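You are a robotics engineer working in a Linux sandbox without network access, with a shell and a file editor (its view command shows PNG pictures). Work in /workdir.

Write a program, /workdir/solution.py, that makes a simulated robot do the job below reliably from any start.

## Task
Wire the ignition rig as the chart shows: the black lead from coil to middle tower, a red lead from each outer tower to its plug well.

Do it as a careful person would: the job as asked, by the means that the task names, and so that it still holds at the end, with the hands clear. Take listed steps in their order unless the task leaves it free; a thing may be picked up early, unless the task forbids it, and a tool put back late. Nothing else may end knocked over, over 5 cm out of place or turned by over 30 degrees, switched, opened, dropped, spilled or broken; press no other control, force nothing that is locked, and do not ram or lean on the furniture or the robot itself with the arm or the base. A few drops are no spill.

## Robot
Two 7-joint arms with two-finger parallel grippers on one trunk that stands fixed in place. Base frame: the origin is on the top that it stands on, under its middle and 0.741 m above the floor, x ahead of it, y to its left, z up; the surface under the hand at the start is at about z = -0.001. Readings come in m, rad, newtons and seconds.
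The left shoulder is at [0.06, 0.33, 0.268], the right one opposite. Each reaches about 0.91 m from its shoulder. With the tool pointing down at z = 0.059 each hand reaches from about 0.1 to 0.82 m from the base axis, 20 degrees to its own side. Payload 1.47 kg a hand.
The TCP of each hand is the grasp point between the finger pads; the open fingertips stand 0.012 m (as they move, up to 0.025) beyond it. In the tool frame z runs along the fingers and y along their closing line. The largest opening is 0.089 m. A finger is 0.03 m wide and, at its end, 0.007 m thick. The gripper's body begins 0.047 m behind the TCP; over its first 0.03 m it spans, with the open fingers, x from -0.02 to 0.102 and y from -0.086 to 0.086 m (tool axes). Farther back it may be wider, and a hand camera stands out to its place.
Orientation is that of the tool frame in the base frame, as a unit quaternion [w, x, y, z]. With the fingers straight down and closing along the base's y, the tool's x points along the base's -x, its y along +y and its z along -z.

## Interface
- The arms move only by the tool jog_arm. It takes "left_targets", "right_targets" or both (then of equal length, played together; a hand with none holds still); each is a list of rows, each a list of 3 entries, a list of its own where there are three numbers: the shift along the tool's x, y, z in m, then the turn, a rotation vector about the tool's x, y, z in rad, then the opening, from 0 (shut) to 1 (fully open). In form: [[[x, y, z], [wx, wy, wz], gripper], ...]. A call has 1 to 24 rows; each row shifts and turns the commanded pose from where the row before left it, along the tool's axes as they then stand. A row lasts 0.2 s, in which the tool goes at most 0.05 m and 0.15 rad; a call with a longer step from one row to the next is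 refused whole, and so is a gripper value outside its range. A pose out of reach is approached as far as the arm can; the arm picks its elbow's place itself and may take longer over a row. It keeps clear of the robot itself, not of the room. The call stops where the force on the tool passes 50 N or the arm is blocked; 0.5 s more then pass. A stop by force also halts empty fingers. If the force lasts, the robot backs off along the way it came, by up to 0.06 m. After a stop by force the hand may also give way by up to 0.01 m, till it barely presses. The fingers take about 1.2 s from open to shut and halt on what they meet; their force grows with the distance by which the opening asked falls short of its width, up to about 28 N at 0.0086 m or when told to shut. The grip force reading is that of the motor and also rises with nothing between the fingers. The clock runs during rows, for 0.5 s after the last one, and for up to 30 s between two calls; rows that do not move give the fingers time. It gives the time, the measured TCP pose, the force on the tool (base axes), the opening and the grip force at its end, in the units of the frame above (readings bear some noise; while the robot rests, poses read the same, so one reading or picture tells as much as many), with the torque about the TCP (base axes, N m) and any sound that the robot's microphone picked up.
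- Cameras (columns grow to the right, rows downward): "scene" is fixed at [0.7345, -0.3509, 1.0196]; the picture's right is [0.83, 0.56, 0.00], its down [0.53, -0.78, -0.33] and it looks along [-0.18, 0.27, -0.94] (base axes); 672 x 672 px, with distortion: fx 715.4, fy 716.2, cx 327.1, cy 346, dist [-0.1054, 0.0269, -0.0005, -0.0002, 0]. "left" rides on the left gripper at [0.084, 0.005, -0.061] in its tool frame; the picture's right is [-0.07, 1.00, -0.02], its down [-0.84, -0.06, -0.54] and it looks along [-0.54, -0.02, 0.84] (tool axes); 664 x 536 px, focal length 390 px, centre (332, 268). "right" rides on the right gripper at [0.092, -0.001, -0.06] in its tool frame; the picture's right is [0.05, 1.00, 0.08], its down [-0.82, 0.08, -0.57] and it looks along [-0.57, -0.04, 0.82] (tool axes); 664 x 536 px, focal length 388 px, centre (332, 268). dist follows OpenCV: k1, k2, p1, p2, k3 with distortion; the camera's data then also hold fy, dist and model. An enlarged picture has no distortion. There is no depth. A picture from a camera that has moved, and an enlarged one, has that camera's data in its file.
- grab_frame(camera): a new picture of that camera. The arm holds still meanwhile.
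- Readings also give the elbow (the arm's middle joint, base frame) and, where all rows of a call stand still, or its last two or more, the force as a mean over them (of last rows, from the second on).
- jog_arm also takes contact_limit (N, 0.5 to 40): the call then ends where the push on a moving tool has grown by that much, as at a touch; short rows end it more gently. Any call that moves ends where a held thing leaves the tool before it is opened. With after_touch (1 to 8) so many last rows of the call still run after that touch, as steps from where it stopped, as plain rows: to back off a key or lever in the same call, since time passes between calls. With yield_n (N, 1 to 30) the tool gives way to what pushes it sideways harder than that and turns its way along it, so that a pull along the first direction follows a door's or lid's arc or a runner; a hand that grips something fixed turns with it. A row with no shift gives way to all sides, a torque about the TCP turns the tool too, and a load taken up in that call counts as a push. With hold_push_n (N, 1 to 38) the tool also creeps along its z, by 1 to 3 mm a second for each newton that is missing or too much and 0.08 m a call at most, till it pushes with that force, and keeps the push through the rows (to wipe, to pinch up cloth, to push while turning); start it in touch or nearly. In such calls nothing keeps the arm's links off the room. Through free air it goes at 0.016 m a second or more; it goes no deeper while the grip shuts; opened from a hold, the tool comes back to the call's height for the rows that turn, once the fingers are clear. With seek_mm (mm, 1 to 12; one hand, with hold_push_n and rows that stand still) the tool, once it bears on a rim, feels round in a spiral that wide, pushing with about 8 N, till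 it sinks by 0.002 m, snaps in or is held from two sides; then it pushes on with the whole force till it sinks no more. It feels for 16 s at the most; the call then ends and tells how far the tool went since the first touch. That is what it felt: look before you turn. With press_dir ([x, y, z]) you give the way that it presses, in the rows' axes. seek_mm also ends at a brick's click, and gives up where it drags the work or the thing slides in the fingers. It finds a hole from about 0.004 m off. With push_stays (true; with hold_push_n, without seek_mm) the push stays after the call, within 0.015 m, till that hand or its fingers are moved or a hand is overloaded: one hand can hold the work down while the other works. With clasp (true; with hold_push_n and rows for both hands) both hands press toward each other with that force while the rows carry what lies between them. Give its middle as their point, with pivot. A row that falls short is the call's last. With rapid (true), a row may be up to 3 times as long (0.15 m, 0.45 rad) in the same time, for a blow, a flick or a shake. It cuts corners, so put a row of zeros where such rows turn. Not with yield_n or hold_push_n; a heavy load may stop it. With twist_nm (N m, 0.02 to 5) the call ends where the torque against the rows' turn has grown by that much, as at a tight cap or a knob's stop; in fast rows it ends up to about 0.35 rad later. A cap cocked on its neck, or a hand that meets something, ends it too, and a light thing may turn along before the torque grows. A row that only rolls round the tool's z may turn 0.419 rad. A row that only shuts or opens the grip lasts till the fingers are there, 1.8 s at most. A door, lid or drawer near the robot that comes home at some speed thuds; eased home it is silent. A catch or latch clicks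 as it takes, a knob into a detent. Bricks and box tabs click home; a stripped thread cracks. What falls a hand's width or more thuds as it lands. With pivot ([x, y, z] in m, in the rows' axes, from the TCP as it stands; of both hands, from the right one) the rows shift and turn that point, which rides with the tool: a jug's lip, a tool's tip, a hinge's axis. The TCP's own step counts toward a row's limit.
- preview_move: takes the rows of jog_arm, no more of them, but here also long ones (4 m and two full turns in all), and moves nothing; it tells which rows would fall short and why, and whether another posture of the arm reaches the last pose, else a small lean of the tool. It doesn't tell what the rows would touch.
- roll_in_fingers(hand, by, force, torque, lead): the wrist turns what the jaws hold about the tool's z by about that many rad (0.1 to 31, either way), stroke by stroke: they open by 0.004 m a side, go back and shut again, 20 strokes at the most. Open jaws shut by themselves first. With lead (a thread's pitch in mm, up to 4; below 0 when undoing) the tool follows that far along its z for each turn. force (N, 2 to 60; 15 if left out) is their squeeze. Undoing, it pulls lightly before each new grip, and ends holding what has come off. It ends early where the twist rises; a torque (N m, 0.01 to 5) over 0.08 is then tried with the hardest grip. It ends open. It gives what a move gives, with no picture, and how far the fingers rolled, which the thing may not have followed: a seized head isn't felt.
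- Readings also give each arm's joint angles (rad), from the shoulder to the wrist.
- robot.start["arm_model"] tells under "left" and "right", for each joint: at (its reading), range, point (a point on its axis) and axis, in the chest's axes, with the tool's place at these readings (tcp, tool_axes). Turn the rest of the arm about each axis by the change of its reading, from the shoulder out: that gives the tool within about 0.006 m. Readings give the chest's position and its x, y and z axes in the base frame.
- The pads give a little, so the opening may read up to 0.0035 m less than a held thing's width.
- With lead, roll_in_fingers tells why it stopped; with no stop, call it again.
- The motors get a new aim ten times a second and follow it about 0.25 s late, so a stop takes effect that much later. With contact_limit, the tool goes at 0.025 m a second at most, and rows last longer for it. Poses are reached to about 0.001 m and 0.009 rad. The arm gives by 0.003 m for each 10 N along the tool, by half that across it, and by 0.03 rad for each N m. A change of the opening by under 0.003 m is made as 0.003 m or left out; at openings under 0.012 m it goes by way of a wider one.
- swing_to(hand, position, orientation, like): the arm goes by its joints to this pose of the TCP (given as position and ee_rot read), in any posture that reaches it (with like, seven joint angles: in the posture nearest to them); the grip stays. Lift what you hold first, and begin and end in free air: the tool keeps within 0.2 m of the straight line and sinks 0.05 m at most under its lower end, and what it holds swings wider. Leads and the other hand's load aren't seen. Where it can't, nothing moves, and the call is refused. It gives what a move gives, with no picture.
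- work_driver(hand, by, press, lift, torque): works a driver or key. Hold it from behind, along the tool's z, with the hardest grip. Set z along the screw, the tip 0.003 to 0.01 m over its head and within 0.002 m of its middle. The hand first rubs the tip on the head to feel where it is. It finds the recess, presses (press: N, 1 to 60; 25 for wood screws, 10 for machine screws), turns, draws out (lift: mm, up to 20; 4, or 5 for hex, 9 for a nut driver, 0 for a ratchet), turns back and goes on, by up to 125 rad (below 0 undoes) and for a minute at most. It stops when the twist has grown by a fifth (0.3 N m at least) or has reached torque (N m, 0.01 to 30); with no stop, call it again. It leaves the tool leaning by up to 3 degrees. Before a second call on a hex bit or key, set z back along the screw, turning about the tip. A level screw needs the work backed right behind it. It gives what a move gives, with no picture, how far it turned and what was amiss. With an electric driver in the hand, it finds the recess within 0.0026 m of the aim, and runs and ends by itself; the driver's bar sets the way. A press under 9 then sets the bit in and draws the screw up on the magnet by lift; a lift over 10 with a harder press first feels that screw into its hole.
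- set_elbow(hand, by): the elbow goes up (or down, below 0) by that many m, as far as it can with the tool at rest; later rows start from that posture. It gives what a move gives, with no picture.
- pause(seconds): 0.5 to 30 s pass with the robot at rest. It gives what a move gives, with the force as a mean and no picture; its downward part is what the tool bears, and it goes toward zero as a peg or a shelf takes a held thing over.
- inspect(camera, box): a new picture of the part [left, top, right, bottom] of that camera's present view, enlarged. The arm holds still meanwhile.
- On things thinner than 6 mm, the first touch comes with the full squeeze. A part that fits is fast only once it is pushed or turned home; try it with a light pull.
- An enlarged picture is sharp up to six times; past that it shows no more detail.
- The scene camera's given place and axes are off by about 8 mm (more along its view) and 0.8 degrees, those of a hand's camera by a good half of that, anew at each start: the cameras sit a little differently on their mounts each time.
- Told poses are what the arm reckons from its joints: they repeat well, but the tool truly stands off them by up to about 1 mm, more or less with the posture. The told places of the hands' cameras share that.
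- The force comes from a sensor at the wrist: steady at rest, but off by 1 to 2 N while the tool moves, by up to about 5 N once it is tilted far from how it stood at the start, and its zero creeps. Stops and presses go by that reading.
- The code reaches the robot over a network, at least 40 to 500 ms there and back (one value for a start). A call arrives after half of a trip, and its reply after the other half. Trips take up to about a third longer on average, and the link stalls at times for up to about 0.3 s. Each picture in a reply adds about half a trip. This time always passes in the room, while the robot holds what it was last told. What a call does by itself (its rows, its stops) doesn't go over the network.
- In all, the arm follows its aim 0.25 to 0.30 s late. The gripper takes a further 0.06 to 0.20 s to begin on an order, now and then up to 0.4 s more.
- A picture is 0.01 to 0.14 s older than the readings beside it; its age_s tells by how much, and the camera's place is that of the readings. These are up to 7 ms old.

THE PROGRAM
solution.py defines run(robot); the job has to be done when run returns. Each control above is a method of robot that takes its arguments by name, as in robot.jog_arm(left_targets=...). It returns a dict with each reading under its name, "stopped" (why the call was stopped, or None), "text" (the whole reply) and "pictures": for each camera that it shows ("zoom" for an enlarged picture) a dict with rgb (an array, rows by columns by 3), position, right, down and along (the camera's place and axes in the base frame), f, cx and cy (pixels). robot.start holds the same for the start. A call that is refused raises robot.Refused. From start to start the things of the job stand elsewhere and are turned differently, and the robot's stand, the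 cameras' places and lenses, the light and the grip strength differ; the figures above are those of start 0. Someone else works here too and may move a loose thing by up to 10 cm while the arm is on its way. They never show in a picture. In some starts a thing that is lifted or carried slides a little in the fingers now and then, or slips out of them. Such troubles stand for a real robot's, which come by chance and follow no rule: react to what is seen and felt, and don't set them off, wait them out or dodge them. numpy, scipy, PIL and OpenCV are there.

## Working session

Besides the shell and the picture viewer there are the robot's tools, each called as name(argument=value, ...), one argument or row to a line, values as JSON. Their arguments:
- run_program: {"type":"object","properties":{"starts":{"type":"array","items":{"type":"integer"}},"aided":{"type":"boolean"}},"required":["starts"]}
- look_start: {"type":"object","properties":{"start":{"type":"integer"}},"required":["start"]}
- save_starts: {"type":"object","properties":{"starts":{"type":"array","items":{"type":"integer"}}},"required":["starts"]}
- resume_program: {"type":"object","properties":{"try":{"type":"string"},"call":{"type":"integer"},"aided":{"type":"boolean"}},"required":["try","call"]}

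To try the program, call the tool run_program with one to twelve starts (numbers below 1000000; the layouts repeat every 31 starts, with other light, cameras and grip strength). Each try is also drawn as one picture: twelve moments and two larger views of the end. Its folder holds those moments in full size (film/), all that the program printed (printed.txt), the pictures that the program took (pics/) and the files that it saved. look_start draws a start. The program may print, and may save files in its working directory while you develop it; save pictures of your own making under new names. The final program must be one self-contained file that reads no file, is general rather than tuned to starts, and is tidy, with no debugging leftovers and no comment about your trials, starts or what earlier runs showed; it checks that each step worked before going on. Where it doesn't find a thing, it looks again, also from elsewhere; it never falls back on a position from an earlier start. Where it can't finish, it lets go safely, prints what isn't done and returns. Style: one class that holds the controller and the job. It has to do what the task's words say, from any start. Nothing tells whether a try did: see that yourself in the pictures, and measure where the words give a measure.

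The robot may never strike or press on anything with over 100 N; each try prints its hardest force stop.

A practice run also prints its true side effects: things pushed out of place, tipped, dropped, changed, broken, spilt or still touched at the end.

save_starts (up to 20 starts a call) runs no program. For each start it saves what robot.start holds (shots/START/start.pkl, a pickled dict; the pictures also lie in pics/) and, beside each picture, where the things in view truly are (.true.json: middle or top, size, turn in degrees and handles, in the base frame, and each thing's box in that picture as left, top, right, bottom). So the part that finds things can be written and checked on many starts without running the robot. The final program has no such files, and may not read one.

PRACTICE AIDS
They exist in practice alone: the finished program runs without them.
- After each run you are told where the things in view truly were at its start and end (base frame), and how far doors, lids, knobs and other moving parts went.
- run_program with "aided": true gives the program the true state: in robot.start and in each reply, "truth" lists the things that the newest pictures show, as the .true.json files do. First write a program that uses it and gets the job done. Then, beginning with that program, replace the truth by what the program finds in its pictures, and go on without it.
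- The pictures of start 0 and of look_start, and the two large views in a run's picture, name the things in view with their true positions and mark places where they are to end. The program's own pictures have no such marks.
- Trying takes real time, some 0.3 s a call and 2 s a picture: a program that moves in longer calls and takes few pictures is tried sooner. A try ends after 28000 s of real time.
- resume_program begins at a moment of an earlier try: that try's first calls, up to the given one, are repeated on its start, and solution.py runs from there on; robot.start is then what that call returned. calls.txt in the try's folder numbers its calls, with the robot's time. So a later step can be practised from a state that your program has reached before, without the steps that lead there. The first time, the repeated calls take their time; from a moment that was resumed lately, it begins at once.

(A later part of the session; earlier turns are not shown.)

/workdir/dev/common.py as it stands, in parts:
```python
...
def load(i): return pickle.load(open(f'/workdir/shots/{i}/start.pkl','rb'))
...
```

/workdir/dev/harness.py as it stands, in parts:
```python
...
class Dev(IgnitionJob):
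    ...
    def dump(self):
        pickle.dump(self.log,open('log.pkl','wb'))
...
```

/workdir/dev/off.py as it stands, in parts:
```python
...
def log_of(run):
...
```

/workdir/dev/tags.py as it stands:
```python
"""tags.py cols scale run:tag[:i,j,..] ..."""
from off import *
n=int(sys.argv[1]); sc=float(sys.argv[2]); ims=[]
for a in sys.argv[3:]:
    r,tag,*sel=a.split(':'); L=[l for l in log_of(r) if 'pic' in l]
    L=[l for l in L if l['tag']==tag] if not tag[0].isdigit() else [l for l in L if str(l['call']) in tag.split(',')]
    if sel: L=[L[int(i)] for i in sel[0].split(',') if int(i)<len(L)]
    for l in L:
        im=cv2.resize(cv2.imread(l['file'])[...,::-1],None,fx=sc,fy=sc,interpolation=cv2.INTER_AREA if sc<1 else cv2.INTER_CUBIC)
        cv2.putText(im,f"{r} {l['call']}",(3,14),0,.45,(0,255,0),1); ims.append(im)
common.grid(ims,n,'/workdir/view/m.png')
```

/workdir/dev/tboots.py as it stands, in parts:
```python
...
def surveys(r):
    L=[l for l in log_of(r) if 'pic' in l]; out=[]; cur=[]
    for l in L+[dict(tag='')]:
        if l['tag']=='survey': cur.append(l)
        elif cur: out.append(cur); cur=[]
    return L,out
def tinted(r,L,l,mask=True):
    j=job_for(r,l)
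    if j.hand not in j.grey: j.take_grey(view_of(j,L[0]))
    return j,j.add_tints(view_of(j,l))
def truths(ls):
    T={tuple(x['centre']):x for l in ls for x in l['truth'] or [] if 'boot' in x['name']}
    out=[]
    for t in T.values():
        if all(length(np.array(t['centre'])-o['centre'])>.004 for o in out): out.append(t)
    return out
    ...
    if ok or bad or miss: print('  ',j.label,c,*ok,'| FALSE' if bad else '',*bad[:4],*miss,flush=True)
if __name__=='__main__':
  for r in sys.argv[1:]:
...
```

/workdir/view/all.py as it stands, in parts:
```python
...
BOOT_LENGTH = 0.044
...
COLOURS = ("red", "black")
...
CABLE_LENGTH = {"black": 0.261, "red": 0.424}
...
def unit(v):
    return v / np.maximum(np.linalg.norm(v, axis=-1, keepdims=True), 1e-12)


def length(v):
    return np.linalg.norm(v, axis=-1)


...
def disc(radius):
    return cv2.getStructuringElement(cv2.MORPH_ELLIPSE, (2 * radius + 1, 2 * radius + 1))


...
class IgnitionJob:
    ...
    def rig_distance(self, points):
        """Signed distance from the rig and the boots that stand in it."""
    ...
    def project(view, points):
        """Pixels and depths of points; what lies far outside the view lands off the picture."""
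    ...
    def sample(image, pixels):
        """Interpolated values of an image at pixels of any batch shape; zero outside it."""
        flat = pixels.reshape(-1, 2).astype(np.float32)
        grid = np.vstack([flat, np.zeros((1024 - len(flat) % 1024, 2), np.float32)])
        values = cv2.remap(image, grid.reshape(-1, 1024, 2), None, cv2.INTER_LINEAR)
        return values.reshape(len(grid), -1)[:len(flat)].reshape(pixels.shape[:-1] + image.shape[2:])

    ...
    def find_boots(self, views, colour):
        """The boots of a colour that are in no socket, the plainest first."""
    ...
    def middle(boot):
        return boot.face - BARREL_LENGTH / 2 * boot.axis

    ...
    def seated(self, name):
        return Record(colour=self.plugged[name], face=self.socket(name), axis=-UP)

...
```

resume_program(
  try="016_start13",
  call=465,
  aided=true,
)

```text
start 13: the program ran to its end; ended at 895 s after 7 calls; force stops 0; side effects: ig red1 lead is still touched; picture: runs/017_start13/film.png
truly, at the start (base frame, m): coil lead middle [0.558, -0.218, 0.005]; black lead boot middle [0.398, -0.215, 0.009], turned 92.0 degrees; black lead boot middle [0.718, -0.219, 0.009], turned -94.0 degrees; red plug lead middle [0.474, -0.189, 0.005]; red lead boot middle [0.233, -0.186, 0.009], turned -97.0 degrees; red lead boot middle [0.713, -0.192, 0.009], turned -102.0 degrees; red plug lead middle [0.644, -0.164, 0.005]; red lead boot middle [0.404, -0.161, 0.009], turned -110.0 degrees; red lead boot middle [0.884, -0.167, 0.009], turned 106.0 degrees; red plug lead middle [0.474, -0.135, 0.005]; red lead boot middle [0.234, -0.132, 0.009], turned -97.0 degrees; red lead boot middle [0.714, -0.138, 0.009], turned -102.0 degrees; red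 plug lead middle [0.644, -0.11, 0.005]; red lead boot middle [0.404, -0.107, 0.009], turned -110.0 degrees; red lead boot middle [0.884, -0.113, 0.009], turned 106.0 degrees; ignition rig middle [0.557, -0.313, 0.056], turned -1.0 degrees
truly, at the end (base frame, m): coil lead middle [0.699, -0.311, 0.21]; black lead boot middle [0.753, -0.315, 0.118], turned -145.0 degrees; black lead boot middle [0.642, -0.315, 0.124], turned -109.0 degrees; red plug lead middle [0.733, -0.25, 0.128]; red lead boot middle [0.618, -0.338, 0.114], turned -47.0 degrees; red lead boot middle [0.916, -0.179, 0.012], turned 112.0 degrees; red plug lead middle [0.644, -0.163, 0.005]; red lead boot middle [0.404, -0.154, 0.009], turned 90.0 degrees; red lead boot middle [0.884, -0.161, 0.009], turned -89.0 degrees; red plug lead middle [0.555, -0.311, 0.206]; red lead boot middle [0.427, -0.312, 0.078], turned 11.0 degrees; red lead boot middle [0.666, -0.339, 0.114], turned -98.0 degrees; red plug lead middle [0.644, -0.11, 0.005]; red lead boot middle [0.404, -0.105, 0.009], turned -98.0 degrees; red lead boot middle [0.884, -0.113, 0.009], turned -114.0 degrees; ignition board middle [0.558, -0.241, -0.004], turned -1.0 degrees
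```

```bash
cd /workdir && cat runs/017_start13/say.txt; cd dev; python - <<'EOF'
from off import *
print([(l['call'],l['width']) for l in log_of('016_start11') if l.get('kind')=='plug'])
EOF
python tags.py 4 0.6 017_start13:scene 016_start13:349
```

```text
[467 t=890 r=5 c=1] 0 [325, 201, 8] 90
[469 t=892 r=12 c=1] 0.03 [325, 201, 8] 90
[471 t=894 r=18 c=1] 0.06 [325, 201, 8] 90
[(55, 0.0172), (89, 0.0164), (124, 0.0168), (159, 0.0168), (192, 0.0168), (239, 0.0168), (272, 0.0168)]
```

View /workdir/view/m.png

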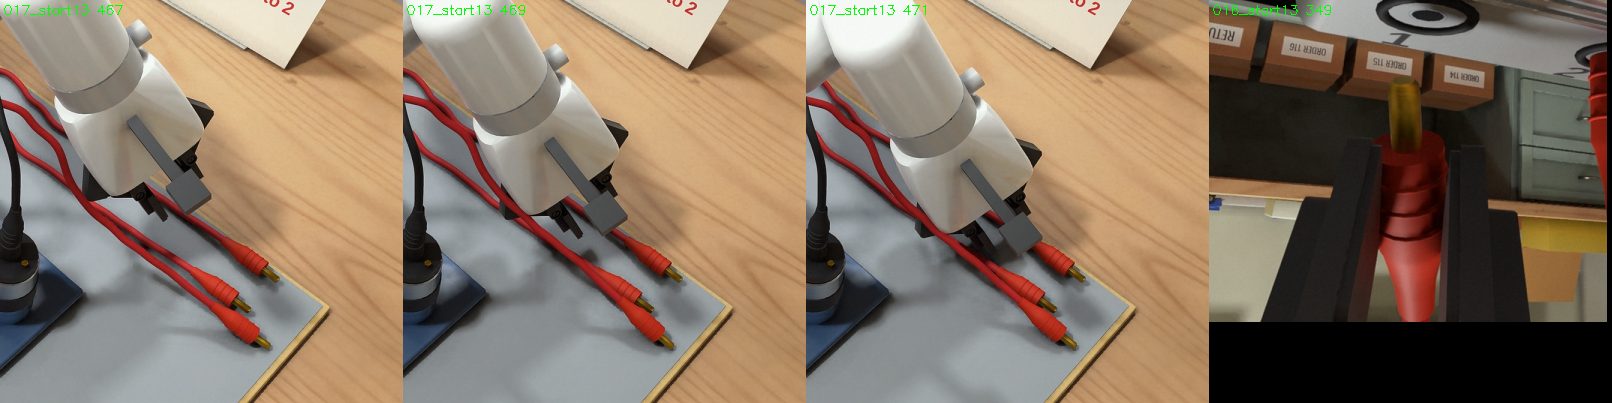

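```bash
cd /workdir/dev && cat > mkcache.py <<'EOF'
"""cache found boots for the logged surveys"""
from tboots import *
for r in sys.argv[1:]:
    L,SS=surveys(r); out=[]
    for ls in SS:
        js,vs=zip(*[tinted(r,L,l) for l in ls[:4]]); j=js[-1]
        if len(j.plugged)%2: out.append((ls[0]['call'],j.find_boots(vs,list(j.plugged.values())[-1])))
    pickle.dump(dict(out),open(f'/workdir/runs/{r}/boots.pkl','wb'))
EOF
export OMP_NUM_THREADS=1; (timeout 560 python mkcache.py 014_start{0,1,2,3,9,12} 016_start{5,6,7} & timeout 560 python mkcache.py 016_start{8,10,11,13,14,17,19,20,21}; wait)
cat > ttrace.py <<'EOF'
from tboots import *
import time
def trace(self, first, others):
    """Follow the cable from a boot through the views: the one of the others that it leads to, and its path."""
    count = 52
    step = CABLE_LENGTH[first.colour] / count
    maps = []
    for view in self.views:
        tint = np.minimum(view.tints[..., COLOURS.index(first.colour)], 0.9)
        wide = cv2.morphologyEx(tint, cv2.MORPH_OPEN, disc(12))
        maps.append(np.float32((cv2.GaussianBlur(tint, (0, 0), 1.5) - 0.35 * wide - 0.6) * view.tints[..., 3]))
    paths, ways, scores = (first.face - BOOT_LENGTH * first.axis)[None, None], -first.axis[None], np.zeros(1)
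    found=[]
    for k in range(count + 3):
        parents = np.repeat(np.arange(len(paths)), 4000 // len(paths))
        bends = self.random.normal(0, 0.17, (len(parents), 3))
        ways = unit(ways[parents] + bends)
        points = paths[parents, -1] + step * ways
        seen = np.mean([self.sample(image, self.project(view, points)[0]) for view, image in zip(self.views, maps)], 0)
        scores = scores[parents] + seen - BEND * length(np.cross(bends, ways)) ** 2 - (self.rig_distance(points) < 0)
        order = np.argsort(-scores)
        kept = order[np.sort(np.unique(np.round(points[order] / 0.003), axis=0, return_index=True)[1])[:400]]
        paths, ways, scores = np.hstack([paths[parents[kept]], points[kept, None]]), ways[kept], scores[kept]
        if k>count-5:
          for other in others:
            miss = length(paths[:, -1] - other.face + BOOT_LENGTH * other.axis) / 0.01 + length(ways - other.axis) / 0.5
            b=(scores - miss).argmax(); found.append(((scores-miss)[b]-scores.max(),miss[b],scores[b]/count,k-count+1,other,paths[b]))
    found.sort(key=lambda f:-f[0])
    return found
BEND=.8
if __name__=='__main__':
  for r in sys.argv[1:]:
    L,SS=surveys(r); C=pickle.load(open(f'/workdir/runs/{r}/boots.pkl','rb')); o1=[];o2=[]
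    for ls in SS:
        js,vs=zip(*[tinted(r,L,l) for l in ls[:4]]); j=js[-1]; j.views=list(vs); P=list(j.plugged)
        if len(P)%2:
            F=trace(j,j.seated(P[-1]),C[ls[0]['call']])
            if not F: o1.append('none'); continue
            f=F[0]; g=[x for x in F if x[4] is not f[4]]
            T=truths(ls[:4]); e=min(length(t['centre']-j.middle(f[4])) for t in T)*1e3
            o1.append('%s%.1f/%d(%.0f)'%(P[-1][0],f[0],f[3],g[0][0] if g else -99)+('' if e<4 and f[0]>-2.5 else '!!%d e%.0f'%(ls[0]['call'],e)))
        elif P:
            f=trace(j,j.seated(P[-2]),[j.seated(P[-1])])[0]; o2.append('%s%.1f/%d'%(P[-2][0],f[0],f[3]))
    print(r[-7:],*o1,'|',*o2,flush=True)
EOF
(python ttrace.py 014_start{0,1,2,3,9,12} 016_start{5,6,7} & python ttrace.py 016_start{8,10,11,13,14,17,19,20,21}; wait)
```

```text
_start8 m-0.3/0(-21) D-0.4/0(-11) A-1.7/1(-4)!!228 e13 B-0.5/0(-12) C-0.5/0(-47) | m-0.4/-2 D-32.3/-3 D-0.4/0 A-0.6/3 B-0.8/-1 C-1.8/3
_start0 m-0.3/1(-37) m-0.7/0(-27) D-0.4/0(-6) A-18.4/3(-24)!!253 e0 B-0.2/0(-17) C-0.5/0(-25) | m-0.8/-1 D-0.5/-1 A-1.1/2 B-44.9/-3 B-1.1/1
_start1 m-0.3/0(-35) D-0.4/0(-5) A-0.3/0(-10) B-9.1/-3(-11)!!285 e65 C-0.2/0(-14) | m-0.3/0 D-0.5/0 A-0.5/0 B-7.6/-3
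start10 m-0.2/0(-22) D-0.4/0(-13) A-18.2/0(-23)!!197 e43 A-22.3/3(-26)!!226 e1 B-0.4/0(-18) C-0.4/0(-6) | m-0.5/0 D-0.5/-1 A-0.7/0 B-0.7/-1 C-0.6/-1
start11 m-0.5/-1(-24) D-0.7/0(-5) A-18.1/3(-21)!!216 e1 B-0.5/-1(-19) | m-0.5/-1 D-0.4/-1 A-4.8/3
_start2 c-0.6/1(-31) D-0.3/0(-7) A-22.4/3(-26)!!235 e2 B-0.5/1(-15) C-0.4/0(-11) | c-0.5/0 D-0.5/0 A-0.2/0 B-0.5/0
start13 m-0.4/0(-58) D-0.3/0(-5) A-0.4/0(-7) A-0.6/-1(-5) A-0.5/0(-6) A-0.5/0(-5) A-0.4/0(-6) A-0.5/-1(-3) | m-0.5/0 D-0.3/-1
_start3 m-0.3/0(-22) D-0.4/0(-10) A-17.9/3(-23)!!232 e1 B-0.5/0(-8) C-0.7/0(-4) | m-0.4/1 D-0.6/0 A-1.1/3 B-0.6/-2
start14 m-0.4/0(-59) D-0.2/0(-8) A-0.5/-1(-4) | m-0.4/0 D-0.9/-1
_start9 c-0.6/-1(-31) D-0.4/-1(-9) A-0.4/0(-8) A-0.6/-1(-9) B-0.3/0(-17) C-0.2/0(-17) | c-0.3/0 c-0.6/-3 D-0.7/-1 A-0.8/-1 B-0.9/-1
start17 m-0.4/0(-20) D-0.6/0(-4) A-0.4/-1(-11)!!205 e4 B-0.5/1(-5) C-0.8/0(-21) | m-0.7/-1 D-0.4/0 A-0.7/-1 B-7.1/-3 C-9.3/3
start12 m-0.2/0(-20) D-0.5/0(-6) A-0.5/0(-10) B-0.3/-1(-10) C-0.3/0(-19) | m-0.4/1 D-0.7/-1 A-0.6/-1 B-0.6/0
start19 m-0.5/0(-41) D-0.5/0(-6) A-4.4/-3(-18)!!233 e56 B-9.1/-2(-10)!!304 e1 C-0.4/0(-4) | m-0.4/-1 D-0.4/-2 A-0.9/3 B-0.8/0 C-0.7/-2
_start5 m-0.4/0(-15) D-0.7/-1(-11) A-0.3/0(-9) B-0.5/0(-4) C-16.2/-3(-19)!!341 e39 | m-0.6/0 D-0.6/0 A-0.3/0 B-2.1/-3 C-13.0/1
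start20 m-0.5/0(-20) D-0.3/0(-7) A-0.5/-2(-20) B-0.4/0(-10) C-0.4/0(-5) | m-1.0/0 D-0.5/0 D-0.6/1 A-0.7/0 B-1.9/-1 C-6.8/-2
_start6 m-0.2/-1(-22) D-0.3/0(-5) A-34.1/-3(-54)!!219 e191 B-0.3/1(-16) C-0.6/0(-13) | m-0.5/1 D-0.4/-3 A-48.6/-3 B-0.3/3 C-0.9/-2
start21 m-0.2/1(-17) D-0.5/0(-11) A-0.5/0(-10) B-0.5/0(-6) C-0.6/0(-5) | m-0.6/-2 D-0.5/0 A-0.4/-1 B-1.1/-1 C-3.6/2
_start7 m-0.3/0(-26) D-0.5/0(-10) A-0.5/0(-6) B-0.6/0(-11) B-0.3/0(-14) C-0.5/1(-17) | m-0.5/0 D-0.4/1 A-1.4/0 B-0.4/0 C-12.0/-2
```

```bash
cd /workdir && wc -l src/*.py dev/*.py && cat src/00_head.py src/10_control.py src/20_camera.py
```

```text
   180 src/00_head.py
   230 src/10_control.py
    89 src/20_camera.py
   133 src/30_rig.py
    70 src/35_chart.py
   176 src/40_boots.py
   114 src/50_leads.py
   158 src/60_plan.py
   100 src/70_act.py
    51 src/80_job.py
    28 dev/ba0.py
    21 dev/ba1.py
   102 dev/base.py
    42 dev/coarse.py
    31 dev/common.py
    37 dev/dry.py
     9 dev/ed.py
    12 dev/emu.py
    22 dev/gdata.py
    25 dev/handm.py
    92 dev/harness.py
    20 dev/mk.py
     8 dev/mkcache.py
    34 dev/off.py
    15 dev/prof.py
     4 dev/run_calib.py
    12 dev/run_chart.py
    34 dev/run_first.py
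     4 dev/run_full.py
    14 dev/run_ins.py
    12 dev/run_pick.py
     7 dev/show.py
    13 dev/t2.py
    11 dev/tags.py
    35 dev/tboots.py
     9 dev/tchart.py
     9 dev/tfollow.py
    17 dev/tg2.py
    13 dev/tg3.py
    29 dev/tg4.py
    19 dev/tgauge.py
    15 dev/tplan.py
    34 dev/tplate.py
    15 dev/tseat.py
     7 dev/ttint.py
    44 dev/ttrace.py
  2156 total
"""Wire the ignition rig: the black lead from coil to middle tower, then the red leads by the chart.

Each boot is found in 3D with a hand camera, gripped with the hand leaning, turned pin down
and pressed home till it clicks. Lengths are in metres, in the base frame unless said otherwise.
"""
import itertools
from types import SimpleNamespace as Record

import cv2
import numpy as np
from scipy.optimize import least_squares, linear_sum_assignment
from scipy.spatial import cKDTree
from scipy.spatial.transform import Rotation

UP = np.array([0.0, 0.0, 1.0])
HANDS = ("left", "right")
STILL = (np.zeros(3), np.zeros(3))

# The rig's own frame: origin under its middle on the board, x toward the coil, z up.
SOCKETS = {
    "1": (-0.190, 0.0, 0.064), "2": (-0.130, 0.0, 0.064),
    "3": (-0.070, 0.0, 0.064), "4": (-0.010, 0.0, 0.064),
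    "A": (0.061, -0.024, 0.102), "B": (0.061, 0.024, 0.102),
    "C": (0.109, 0.024, 0.102), "D": (0.109, -0.024, 0.102),
    "middle": (0.085, 0.0, 0.112), "coil": (0.195, 0.0, 0.106),
}
SURVEYS = [  # sets of places from which the leads are looked at
    [(-0.16, 0.08, 0.52), (-0.13, 0.35, 0.40), (0.13, 0.35, 0.40), (0.16, 0.08, 0.52)],
    [(0.35, 0.15, 0.42), (0.25, -0.25, 0.44), (-0.10, -0.25, 0.44), (-0.35, 0.15, 0.42)],
]
RIG_BOXES = [(0.0, 0.240, 0.062, 0.010), (-0.100, 0.123, 0.036, 0.064)]  # x, half x, half y, top
RIG_DRUMS = [(0.085, 0.0, 0.049, 0.085), (0.195, 0.0, 0.027, 0.094)]  # x, y, radius, top

# The chart's sheet leans back. Marks on it: to the right of its drawn disc's middle, and above that.
SHEET_AXES = np.array([(1.0, 0.0, 0.0), (0.0, 0.5, 0.866)])
SHEET = np.array([(-0.286, -0.162), (0.134, 0.135)])  # two opposite corners
CHART_PRINT = [  # rounded boxes: middle, half sizes, radius, darkness
    (0, 0, 0, 0, 0.048, 1.0), (0.092, 0, 0, 0, 0.008, 1.2), (-0.167, -0.006, 0.097, 0.032, 0.004, 0.2),
    *[(u, v, 0, 0, 0.012, -0.7) for u in (-0.023, 0.023) for v in (-0.023, 0.023)],
    (-0.080, 0.114, 0.188, 0.008, 0, 0.55), (-0.092, 0.090, 0.176, 0.005, 0, 0.35),
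    (-0.129, -0.123, 0.138, 0.006, 0, 0.45)]
WELL_NUMBERS = [(-0.2436 + 0.0504 * k, 0.0) for k in range(4)]  # 1 to 4 in the drawing
RED_FIGURES = [(-0.1524 + 0.085 * k, -0.101) for k in range(4)]  # what follows "A to" ... "D to"
CHART_PRINT += [(u, v, 0.004, 0.009, 0, 0.5) for u, v in WELL_NUMBERS + RED_FIGURES]

# A boot is given by the middle of its face and by the axis along which its pin points.
PIN_LENGTH, PIN_RADIUS = 0.016, 0.0034
BARREL_LENGTH, BARREL_RADIUS = 0.024, 0.0085
BOOT_LENGTH = 0.044
OUTLINE = np.array(  # along the axis, sideways, toward the outline's top; outward along, sideways
    [(s / 1000, side * across / 1000, front / 1000, ahead, side * (1 - ahead))
     for side in (-1, 1) for s, across, front, ahead in [
         (16, 0.5, 2.35, 1), (16, 1.4, 1.95, 1), (13.5, 3.4, 0, 0), (11.5, 3.4, 0, 0), (9.5, 3.4, 0, 0),
         (7, 3.4, 0, 0), (4.5, 3.4, 0, 0), (2, 3.4, 0, 0), (0, 0.6, -3.35, 1), (0, 1.8, -2.9, 1),
         (0, 0.6, 8.5, 1), (0, 2.0, 8.25, 1), (0, 4.6, 7.15, 1), (0, 5.9, 6.1, 1), (0, 7.0, 4.8, 1),
         (0, 7.7, 3.6, 1), (-1.5, 8.5, 0, 0), (-4, 8.5, 0, 0), (-9, 8.5, 0, 0), (-15, 8.5, 0, 0),
         (-21.5, 8.5, 0, 0), (-27, 7.35, 0, 0), (-31, 6.4, 0, 0), (-35, 5.45, 0, 0), (-39, 4.95, 0, 0),
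         (-42, 4.7, 0, 0)]])
ON_PIN, AT_PIN_TIP = OUTLINE[:, 0] > 0, OUTLINE[:, 0] > 0.015
AT_PIN_FOOT = (OUTLINE[:, 0] == 0) & (abs(OUTLINE[:, 1]) < PIN_RADIUS)
ANY_WAY = np.diag([0.004] * 3 + [0.15] * 3)  # how far a roughly found boot may be shifted and tilted
IN_FINGERS = np.array([  # the same for a held one, in its own axes
    (0.001, 0, 0, 0, 0, 0), (0, 0.0007, 0, 0, 0, 0), (0, 0, 0.003, 0, 0, 0),
    (0.0015, 0, 0, 0.1, 0, 0), (0, 0, 0, 0, 0.02, 0)])
COLOURS = ("red", "black")
CABLE_RADIUS = 0.0035
CABLE_LENGTH = {"black": 0.261, "red": 0.424}

# The hand, in the tool frame.
WIDE, OPEN, NARROW, SHUT = 0.033, 0.025, 0.021, 0.0
FULL_OPENING = 0.089
FINGER = np.array([(x, y, z) for x in (-0.016, 0.016)  # a hull round a finger, y from its pad
                   for y, z in [(-0.0007, 0.026), (0.013, 0.026), (0.036, -0.035), (-0.0007, -0.035)]])
FINGER_WIDTH = 0.03
FINGER_CORNER = np.array([-FINGER_WIDTH / 2, 0.0, 0.0247])
HAND_BALLS = np.array(  # x, y, z, radius
    [(x, side * y, z, radius) for side in (-1, 1) for x, y, z, radius in [
        (-0.0125, 0.0165, 0.0222, 0.0035), (0.0, 0.016, 0.021, 0.004),
        (0.0125, 0.0165, 0.0222, 0.0035), (-0.007, 0.018, 0.006, 0.008),
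        (0.007, 0.018, 0.006, 0.008), (0.0, 0.018, -0.010, 0.014), (0.0, 0.026, -0.026, 0.014),
        (0.0, 0.044, -0.040, 0.009), (0.0, 0.056, -0.044, 0.008), (-0.008, 0.040, -0.058, 0.012),
        (0.008, 0.040, -0.058, 0.012), (0.0, 0.026, -0.078, 0.028), (0.0, 0.020, -0.102, 0.034),
        (0.0, 0.014, -0.130, 0.039)]]
    + [(0.0, 0.0, -0.068, 0.024), (-0.038, 0.0, -0.102, 0.025), (0.065, 0.0, -0.108, 0.016),
       (0.0, 0.0, -0.165, 0.045), (0.0, 0.0, -0.210, 0.046), (0.0, 0.0, -0.255, 0.052)])
# A grip: the pin's lean from the tool's x toward its z, how far the fingers pass the boot's axis,
# and how far its face stands ahead of them.
GRIPS = np.array([*itertools.product((0.1, 0.35, 0.6, 0.8, 1.0), (0.005, 0.007, 0.013), (0.004,)),
                  *itertools.product((0.6, 0.8, 1.0), (0.005, 0.007), (-0.005,))])
STAND_OFF = 0.06  # the hand comes at a boot from this far back
HOVER = 0.028  # a carried boot's face stops this high over its socket
ON_RIM = 0.0135  # a pushed boot whose face stays higher than this has missed the hole
RIM_PUSH, FULL_PUSH = 5.5, 41.0  # newtons
STIFFNESS = 3300.0  # of the arm, in newtons a metre
PROBES = [(0, 0)] + [(radius, first + k * np.pi / 3)  # where the hole is felt for: how far off, which way
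                     for radius, first in [(0.0018, 0), (0.0031, np.pi / 6), (0.0038, 0)]
                     for k in (0, 3, 1, 4, 2, 5)]

# The numbers that make a plan, each with its least and greatest value and its usual change.
DRAFT = np.array(
    [(0, 99, 0), (0.02, 1.05, 0.12), (0.004, 0.014, 0.0012), (-0.006, 0.006, 0.002)]  # choice, grip
    + [(-9, 9, 0.1), (-9, 12, 0.15), (0.035, 0.2, 0.02)]  # hand at boot, at socket; last height
    + 2 * [(-2, 2, 0.04), (-2, 2, 0.04), (0.11, 0.4, 0.025), (0, 1, 0.2), (0, 1, 0.2)]  # way points
    + 7 * [(-4, 4, 0.35)])  # the first posture
# A carry in steps, as weights of its key points: where the boot is, how far it has swung and spun.
ROUTE_STEPS = np.maximum(1 - abs(np.r_[0, np.linspace(1, 4, 16), 4.5, 5, 6][:, None] - np.arange(7)), 0)
SEED_LOW = np.array([-1.0, -0.6, -0.9, 1.0, -2.8, -1.0, -2.8])  # postures with the elbow up
SEED_HIGH = np.array([1.4, 0.8, 0.9, 2.6, 2.8, 2.0, 2.8])


def unit(v):
    return v / np.maximum(np.linalg.norm(v, axis=-1, keepdims=True), 1e-12)


def length(v):
    return np.linalg.norm(v, axis=-1)


def turn(rotvec):
    """Rotation matrices for rotation vectors of any batch shape."""
    rotvec = np.asarray(rotvec, float)
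    return Rotation.from_rotvec(rotvec.reshape(-1, 3)).as_matrix().reshape(rotvec.shape + (3,))


def turn_between(a, b):
    """The least rotation vector that takes direction a to direction b."""
    axis = np.cross(a, b)
    return unit(axis) * np.arctan2(length(axis), np.sum(a * b, axis=-1))[..., None]


def bearing(v):
    return np.arctan2(v[..., 1], v[..., 0])


def level(angle):
    """Level unit vectors with these bearings."""
    return np.stack([np.cos(angle), np.sin(angle), np.zeros_like(angle)], axis=-1)


def all_round(count):
    """Directions spread evenly over the sphere."""
    z = np.linspace(-1, 1, count)[:, None]
    return level(2.39996 * np.arange(count)) * np.sqrt(1 - z ** 2) + z * UP


def disc(radius):
    return cv2.getStructuringElement(cv2.MORPH_ELLIPSE, (2 * radius + 1, 2 * radius + 1))


def wrapped(angle):
    return (angle + np.pi) % (2 * np.pi) - np.pi


def excess(value, limit):
    return np.maximum(value - limit, 0)


class IgnitionJob:
    """The robot's controller and the job. A step that fails raises RuntimeError."""

    def __init__(self, robot):
        self.robot = robot
        self.now = dict(robot.start)
        self.random = np.random.default_rng(0)
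        self.hand = "right"
        self.opening = dict.fromkeys(HANDS, FULL_OPENING)
        self.mount, self.mount_error = {}, {}
        for self.hand in HANDS:
            place, axes = self.pose()
            view = self.as_view(robot.start["pictures"][self.hand])
            self.mount[self.hand] = (axes.T @ (view.origin - place), axes.T @ view.axes)
        self.rig_origin, self.rig_axes = np.zeros(3), np.eye(3)
        self.grey = {}  # the board's colour in each hand's camera
        self.wiring = []  # for each lead, in the order of the work: colour, socket, socket
        self.loose = np.zeros((0, 3))  # where boots lay before the present lead was taken up
        self.plugged = {}  # socket -> colour of the boot in it
        self.arches = {}  # first socket of a lead -> points along its cable
        self.views = []  # of the latest survey
        self.chart = np.zeros((0, 3))  # points on the chart and its stand

    # ---------------------------------------------------------------- moving the arm

    def call(self, control, **arguments):
        reply = getattr(self.robot, control)(**arguments)
        self.now.update(reply)
        return reply

    def reading(self, name):
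        return np.array(self.now[f"{self.hand}_{name}"], float)

    def pose(self):
        quaternion = np.roll(self.reading("ee_rot"), -1)
        return self.reading("position"), Rotation.from_quat(quaternion).as_matrix()

    def jog(self, steps, control="jog_arm", **options):
        """Send (shift, turn) steps in the tool's axes, with the opening that is set."""
        grip = self.opening[self.hand] / FULL_OPENING
        rows = [[[*map(float, shift)], [*map(float, spin)], grip] for shift, spin in steps]
        for first in range(0, len(rows), 24):
            reply = self.call(control, **{f"{self.hand}_targets": rows[first:first + 24]}, **options)
            if reply["stopped"]:
                break
        return reply

        self.opening[self.hand] = opening
        self.jog([STILL])

    def steps_through(self, poses, pace, turn_pace):
        place, axes = self.pose()
        steps = []
        for goal, goal_axes in poses:
            spin = Rotation.from_matrix(axes.T @ goal_axes).as_rotvec()
            count = int(max(length(goal - place) / pace, length(spin) / turn_pace)) + 1
            steps += [((axes @ turn(spin * k / count)).T @ (goal - place) / count, spin / count)
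                      for k in range(count)]
            place, axes = goal, goal_axes
        return steps

    def follow(self, poses, pace=0.04, **options):
        """Go through the poses on straight lines; tell whether the last one was reached."""
        reply = self.jog(self.steps_through(poses, pace, 0.145) + [STILL], **options)
        (place, axes), (goal, goal_axes) = self.pose(), poses[-1]
        return not reply["stopped"] and length(place - goal) < 0.006 and abs(axes - goal_axes).max() < 0.06

    def can_follow(self, poses):
        reply = self.jog(self.steps_through(poses, np.inf, np.inf), "preview_move")
        return not str(reply.get(f"{self.hand} hand would fall short")).startswith("row")

    def raised(self, joints, height):
        """The pose and posture after rising to a height, drawn in a little toward the shoulder."""
        places, axes, pivots, _ = self.forward(joints[None])
        rise = max(0.0, height - places[0, 2])
        inward = (pivots[0, 0] - places[0]) * [1, 1, 0]
        path = places[0] + np.linspace(0, rise, 6)[:, None] * (UP + 0.6 * inward)
        postures, miss = self.track(joints[None], path[None], np.tile(axes, (1, 6, 1, 1)))
        return Record(pose=(path[-1], axes[0]), postures=postures[0], rise=rise, miss=miss.max())

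    def travel(self, joints):
        """Swing through free air to a posture, going as high as it takes to clear the room."""
        routes = []
        for height in (0.0, 0.30, 0.38, 0.46):
            start = self.raised(self.reading("joint angles"), height)
            end = self.raised(joints, height)
            swing = np.linspace(start.postures[-1], end.postures[-1], 25)
            postures = np.vstack([start.postures, swing, end.postures])
            hard, soft = self.posture_clearance(postures)
            cost = (height + 100 * (start.miss + end.miss) + 40 * np.maximum(0.04 - hard, 0).sum()
                    + 10 * np.maximum(0.03 - soft, 0).sum())
            routes.append((cost, start, end))
        for _, start, end in sorted(routes, key=lambda route: route[0]):
            if start.rise and not self.follow([start.pose]):
                continue
            place, axes = end.pose
            try:
                reply = self.call(
                    "swing_to", hand=self.hand, position=place.tolist(),
                    orientation=np.roll(Rotation.from_matrix(axes).as_quat(), 1).tolist(),
                    like=end.postures[-1].tolist())
            except self.robot.Refused:
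                continue
            goal = self.forward(joints[None])[0][0]
            return not reply["stopped"] and self.follow([(goal, axes)])
        return False

    def park(self):
        """Bring the hand up and back to its own shoulder's side."""
        side = 1 if self.hand == "left" else -1
        self.follow([self.raised(self.reading("joint angles"), 0.38).pose])
        place, axes = np.array([0.25, side * 0.30, 0.40]), np.diag([-1.0, 1.0, -1.0])
        spins = turn(np.linspace(0, 2 * np.pi, 8, endpoint=False)[:, None] * UP) @ axes
        joints = self.best_posture(np.tile(place, (8, 1)), spins)
        return joints is not None and self.travel(joints)

    # ---------------------------------------------------------------- kinematics

    def forward(self, joints):
        """Tool places, tool axes, joint points and joint axes for a batch of postures."""
        model = self.robot.start["arm_model"][self.hand]
        axes, shift = np.tile(np.eye(3), (len(joints), 1, 1)), np.array(self.now["chest position"])
        pivots, hinges = [], []
        for angle, point, hinge in zip((joints - model["at"]).T, np.array(model["point"]),
                                       unit(np.array(model["axis"]))):
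            pivots.append(axes @ point + shift)
            hinges.append(axes @ hinge)
            axes = axes @ turn(angle[:, None] * hinge)
            shift = pivots[-1] - axes @ point
        tool = Rotation.from_matrix(np.transpose(model["tool_axes"])).as_matrix()
        return axes @ model["tcp"] + shift, axes @ tool, np.stack(pivots, 1), np.stack(hinges, 1)

    def solve(self, joints, places, axes, rounds):
        """Move postures toward poses with the least joint motion, as the arm itself does."""
        low, high = np.transpose(self.robot.start["arm_model"][self.hand]["range"])
        for _ in range(rounds):
            at, at_axes, pivots, hinges = self.forward(joints)
            spin = Rotation.from_matrix(axes @ at_axes.transpose(0, 2, 1)).as_rotvec()
            error = np.hstack([places - at, 0.3 * spin])
            jacobian = np.concatenate([np.cross(hinges, at[:, None] - pivots), 0.3 * hinges], 2)
            normal = jacobian.transpose(0, 2, 1) @ jacobian + 1e-4 * np.eye(6)
            step = (jacobian @ np.linalg.solve(normal, error[..., None]))[..., 0]
            step /= np.maximum(1, np.abs(step).max(1, keepdims=True) / 0.5)
            joints = np.clip(joints + step, low + 0.05, high - 0.05)
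        return joints, length(error)

    def seek_postures(self, places, axes, seeds):
        """Postures that reach the poses, each with the index of its pose."""
        index = np.repeat(np.arange(len(places)), seeds)
        joints = self.random.uniform(SEED_LOW, SEED_HIGH, (len(index), 7))
        joints[::seeds] = self.reading("joint angles")
        joints, miss = self.solve(joints, places[index], axes[index], 25)
        return joints[miss < 5e-4], index[miss < 5e-4]

    def track(self, joints, places, axes):
        """The postures that the arm takes along each path, and by how much it falls short."""
        postures, misses = [], []
        for k in range(places.shape[1]):
            joints, miss = self.solve(joints, places[:, k], axes[:, k], 4)
            postures.append(joints)
            misses.append(miss)
        return np.stack(postures, 1), np.stack(misses, 1)

    def strain(self, joints):
        """How ill postures suit the arm: joints near their ends, stretched out, elbow low."""
        low, high = np.transpose(self.robot.start["arm_model"][self.hand]["range"])
        room = np.minimum(joints - low, high - joints)
        elbow = self.forward(joints)[2][:, 3, 2]
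        return (40 * (np.maximum(0.4 - room, 0) ** 2).sum(1) + 8 * np.maximum(0.33 - elbow, 0)
                + 15 * (excess([-1.0, 0.85, -1.0], joints[:, 1::2]) ** 2).sum(1)
                + 0.5 * excess(abs(joints[:, 2]), 1.2))

    def best_posture(self, places, axes, extra=0.0):
        """The handiest clear posture for any one of the poses, or None."""
        joints, index = self.seek_postures(places, axes, 12)
        if not len(joints):
            return None
        hard, soft = self.posture_clearance(joints)
        cost = (self.strain(joints) + 0.25 * length(joints - self.reading("joint angles"))
                + 60 * np.maximum(0.05 - np.minimum(hard, soft), 0)
                + np.broadcast_to(extra, len(places))[index] + 1000 * (hard < 0.02))
        return joints[cost.argmin()] if cost.min() < 1000 else None

    # ---------------------------------------------------------------- the room

    def from_rig(self, points):
        return np.asarray(points) @ self.rig_axes.T + self.rig_origin

    def to_rig(self, points):
        return (points - self.rig_origin) @ self.rig_axes

    def socket(self, name):
        return self.from_rig(SOCKETS[name])

    def rig_distance(self, points):
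        """Signed distance from the rig and the boots that stand in it."""
        x, y, z = np.moveaxis(self.to_rig(points), -1, 0)
        drums = RIG_DRUMS + [(a, b, 0.009, top + BARREL_LENGTH * (name in self.plugged))
                             for name, (a, b, top) in SOCKETS.items()]
        drums += [(*SOCKETS[name][:2], 0.006, SOCKETS[name][2] + BOOT_LENGTH) for name in self.plugged]
        solids = [(np.hypot(x - a, y - b) - radius, z - top) for a, b, radius, top in drums]
        solids += [(np.maximum(abs(x - a) - half_x, abs(y) - half_y), z - top)
                   for a, half_x, half_y, top in RIG_BOXES]
        return np.min([np.where((beside > 0) & (above > 0), np.hypot(beside, above),
                                np.maximum(beside, above)) for beside, above in solids], axis=0)

    @staticmethod
    def cloud_distance(cloud, points, limit):
        distance = np.full(points.shape[:-1], limit)
        if len(cloud):
            near = ((points > cloud.min(0) - limit) & (points < cloud.max(0) + limit)).all(-1)
            distance[near] = cKDTree(cloud).query(points[near], eps=0.05, distance_upper_bound=limit)[0]
        return np.minimum(distance, limit)

    def clearance(self, points, radii, own=None):
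        """The room between balls and what is rigid, and between them and the cables' loops."""
        limit = np.max(radii) + 0.04
        trunk = np.hypot(points[..., 0], points[..., 1]) - 0.06
        chart = self.cloud_distance(self.chart, points, limit + 0.03) - 0.02
        _, across, height = np.moveaxis(self.to_rig(points), -1, 0)
        hard = np.min([height, trunk, chart], axis=0)
        near = np.maximum(abs(across) - 0.11, height - 0.21) < radii
        hard[near] = np.minimum(hard[near], self.rig_distance(points[near]))
        loops = [np.linspace(arch, arch[::-1], 14)[:7].reshape(-1, 3)
                 for name, arch in self.arches.items() if name != own]
        soft = self.cloud_distance(np.vstack([np.zeros((0, 3)), *loops]), points, limit)
        return np.array([hard - radii, soft - radii - CABLE_RADIUS])

    def hand_balls(self, places, axes):
        lens, lens_axes = self.mount[self.hand]
        balls = np.vstack([HAND_BALLS, [*(lens - 0.016 * lens_axes[:, 2]), 0.022]])
        return places[..., None, :] + balls[:, :3] @ np.swapaxes(axes, -1, -2), balls[:, 3]

    def arm_balls(self, joints):
        pivots = self.forward(joints)[2]
        return np.linspace(pivots[:, 3], pivots[:, 5], 6, axis=1), 0.065

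    def posture_clearance(self, joints):
        return np.minimum(self.clearance(*self.hand_balls(*self.forward(joints)[:2])).min(-1),
                          self.clearance(*self.arm_balls(joints)).min(-1))

    def crowding(self, points, radii, wanted, own=None):
        """The cost of sets of balls that have less room than wanted."""
        hard, soft = self.clearance(points, radii, own)
        lack, caught = excess(1, hard / wanted).max(-1), excess(0.006, soft).max(-1)
        return 3 * lack + 60 * np.log1p(excess(lack, 0.5)) + 60 * caught + 500 * excess(caught, 0.022)

    def hand_crowding(self, places, axes, own=None, margin=0.0015):
        """The farther a part of the hand is from the fingertips, the more room it is given."""
        points, radii = self.hand_balls(places, axes)
        behind = 0.022 - self.hand_balls(np.zeros(3), np.eye(3))[0][:, 2]
        return self.crowding(points, radii, np.minimum(margin + 0.15 * behind, 0.03), own)
    # ---------------------------------------------------------------- cameras

    @staticmethod
    def as_view(picture):
        axes = np.column_stack([picture["right"], picture["down"], picture["along"]])
        return Record(rgb=np.asarray(picture["rgb"]), origin=np.array(picture["position"], float),
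                      axes=Rotation.from_matrix(axes).as_matrix(), bend=picture.get("dist"),
                      focal=np.array([picture["f"], picture.get("fy") or picture["f"]]),
                      centre=np.array([picture["cx"], picture["cy"]]) - 0.5)

    @staticmethod
    def corrected(view, error):
        """The view with its camera shifted and turned, in the camera's own axes."""
        return Record(**{**vars(view), "origin": view.origin + view.axes @ error[:3],
                         "axes": view.axes @ turn(error[3:])})

    @staticmethod
    def project(view, points):
        """Pixels and depths of points; what lies far outside the view lands off the picture."""
        local = (points - view.origin) @ view.axes
        depth = np.maximum(local[..., 2], 1e-4)
        flat = np.clip(local[..., :2] / depth[..., None], -1.5, 1.5)
        if view.bend is not None:
            square = (flat ** 2).sum(-1, keepdims=True)
            flat = flat * (1 + view.bend[0] * square + view.bend[1] * square ** 2)
        return view.centre + view.focal * flat, depth

    @staticmethod
    def rays(view, pixels):
        """Directions through pixels of a view without distortion, scaled to a depth of one."""
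        flat = (pixels - view.centre) / view.focal
        return np.concatenate([flat, np.ones_like(flat[..., :1])], -1) @ view.axes.T

    @staticmethod
    def in_picture(view, pixels, margin=0):
        size = np.array(view.rgb.shape[1::-1]) - 1
        return ((pixels >= margin) & (pixels <= size - margin)).all(-1)

    @staticmethod
    def sample(image, pixels):
        """Interpolated values of an image at pixels of any batch shape; zero outside it."""
        flat = pixels.reshape(-1, 2).astype(np.float32)
        grid = np.vstack([flat, np.zeros((1024 - len(flat) % 1024, 2), np.float32)])
        values = cv2.remap(image, grid.reshape(-1, 1024, 2), None, cv2.INTER_LINEAR)
        return values.reshape(len(grid), -1)[:len(flat)].reshape(pixels.shape[:-1] + image.shape[2:])

    def picture(self, around=None, span=0.1):
        """A view from the hand; with around, one enlarged to about that span round that point."""
        if around is None:
            picture = self.call("grab_frame", camera=self.hand)["pictures"][self.hand]
        else:
            (place, axes), (lens, lens_axes) = self.pose(), self.mount[self.hand]
            whole = self.as_view(self.robot.start["pictures"][self.hand])
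            whole.origin, whole.axes = place + axes @ lens, axes @ lens_axes
            pixel, depth = self.project(whole, around)
            size = np.array(whole.rgb.shape[1::-1])
            half = size / 2 * np.clip(span * whole.focal[1] / depth / size[1], 1 / 6, 1)
            pixel = np.clip(pixel, half, size - half)
            box = np.r_[pixel - half, pixel + half].round().astype(int).tolist()
            picture = self.call("inspect", camera=self.hand, box=box)["pictures"]["zoom"]
        return self.corrected(self.as_view(picture), self.mount_error.get(self.hand, np.zeros(6)))

    def past_fingers(self, view):
        """A map of a fresh view: zero where a finger may show in it, one elsewhere."""
        clear, (place, axes) = np.ones(view.rgb.shape[:2], np.float32), self.pose()
        for side in (-1, 1):
            finger = (FINGER + [0, self.reading("grip_width") / 2, 0]) * [1, side, 1]
            corners = self.project(view, place + finger @ axes.T)[0]
            cv2.fillConvexPoly(clear, cv2.convexHull(np.int32(corners)), 0)
        return clear

    def look(self, target, eye, wide=np.zeros(3)):
        """A view of a point from as near to the eye as the arm gets, its rows along wide; or None."""
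        lens, lens_axes = self.mount[self.hand]
        above_shoulder = self.forward(self.reading("joint angles")[None])[2][0, 0] + [0.3, 0, 0.2]
        places, axes, extra = [], [], []
        for share, roll in itertools.product((0, 0.2, 0.4, 0.7), np.arange(12) * np.pi / 6):
            origin = eye + share * (above_shoulder - eye)
            camera = turn(turn_between(-UP, unit(target - origin))) @ np.diag([1.0, -1.0, -1.0])
            tool = camera @ turn(roll * UP) @ turn([-0.12, 0, 0]) @ lens_axes.T
            places.append(origin - tool @ lens)
            axes.append(tool)
            extra.append(20 * length(origin - eye) + 1 + tool[2, 2] - 3 * abs(tool[:, 1] @ wide))
        for _ in range(2):
            joints = self.best_posture(np.array(places), np.array(axes), np.array(extra))
            if joints is not None and self.travel(joints):
                return self.picture()
        return None
```

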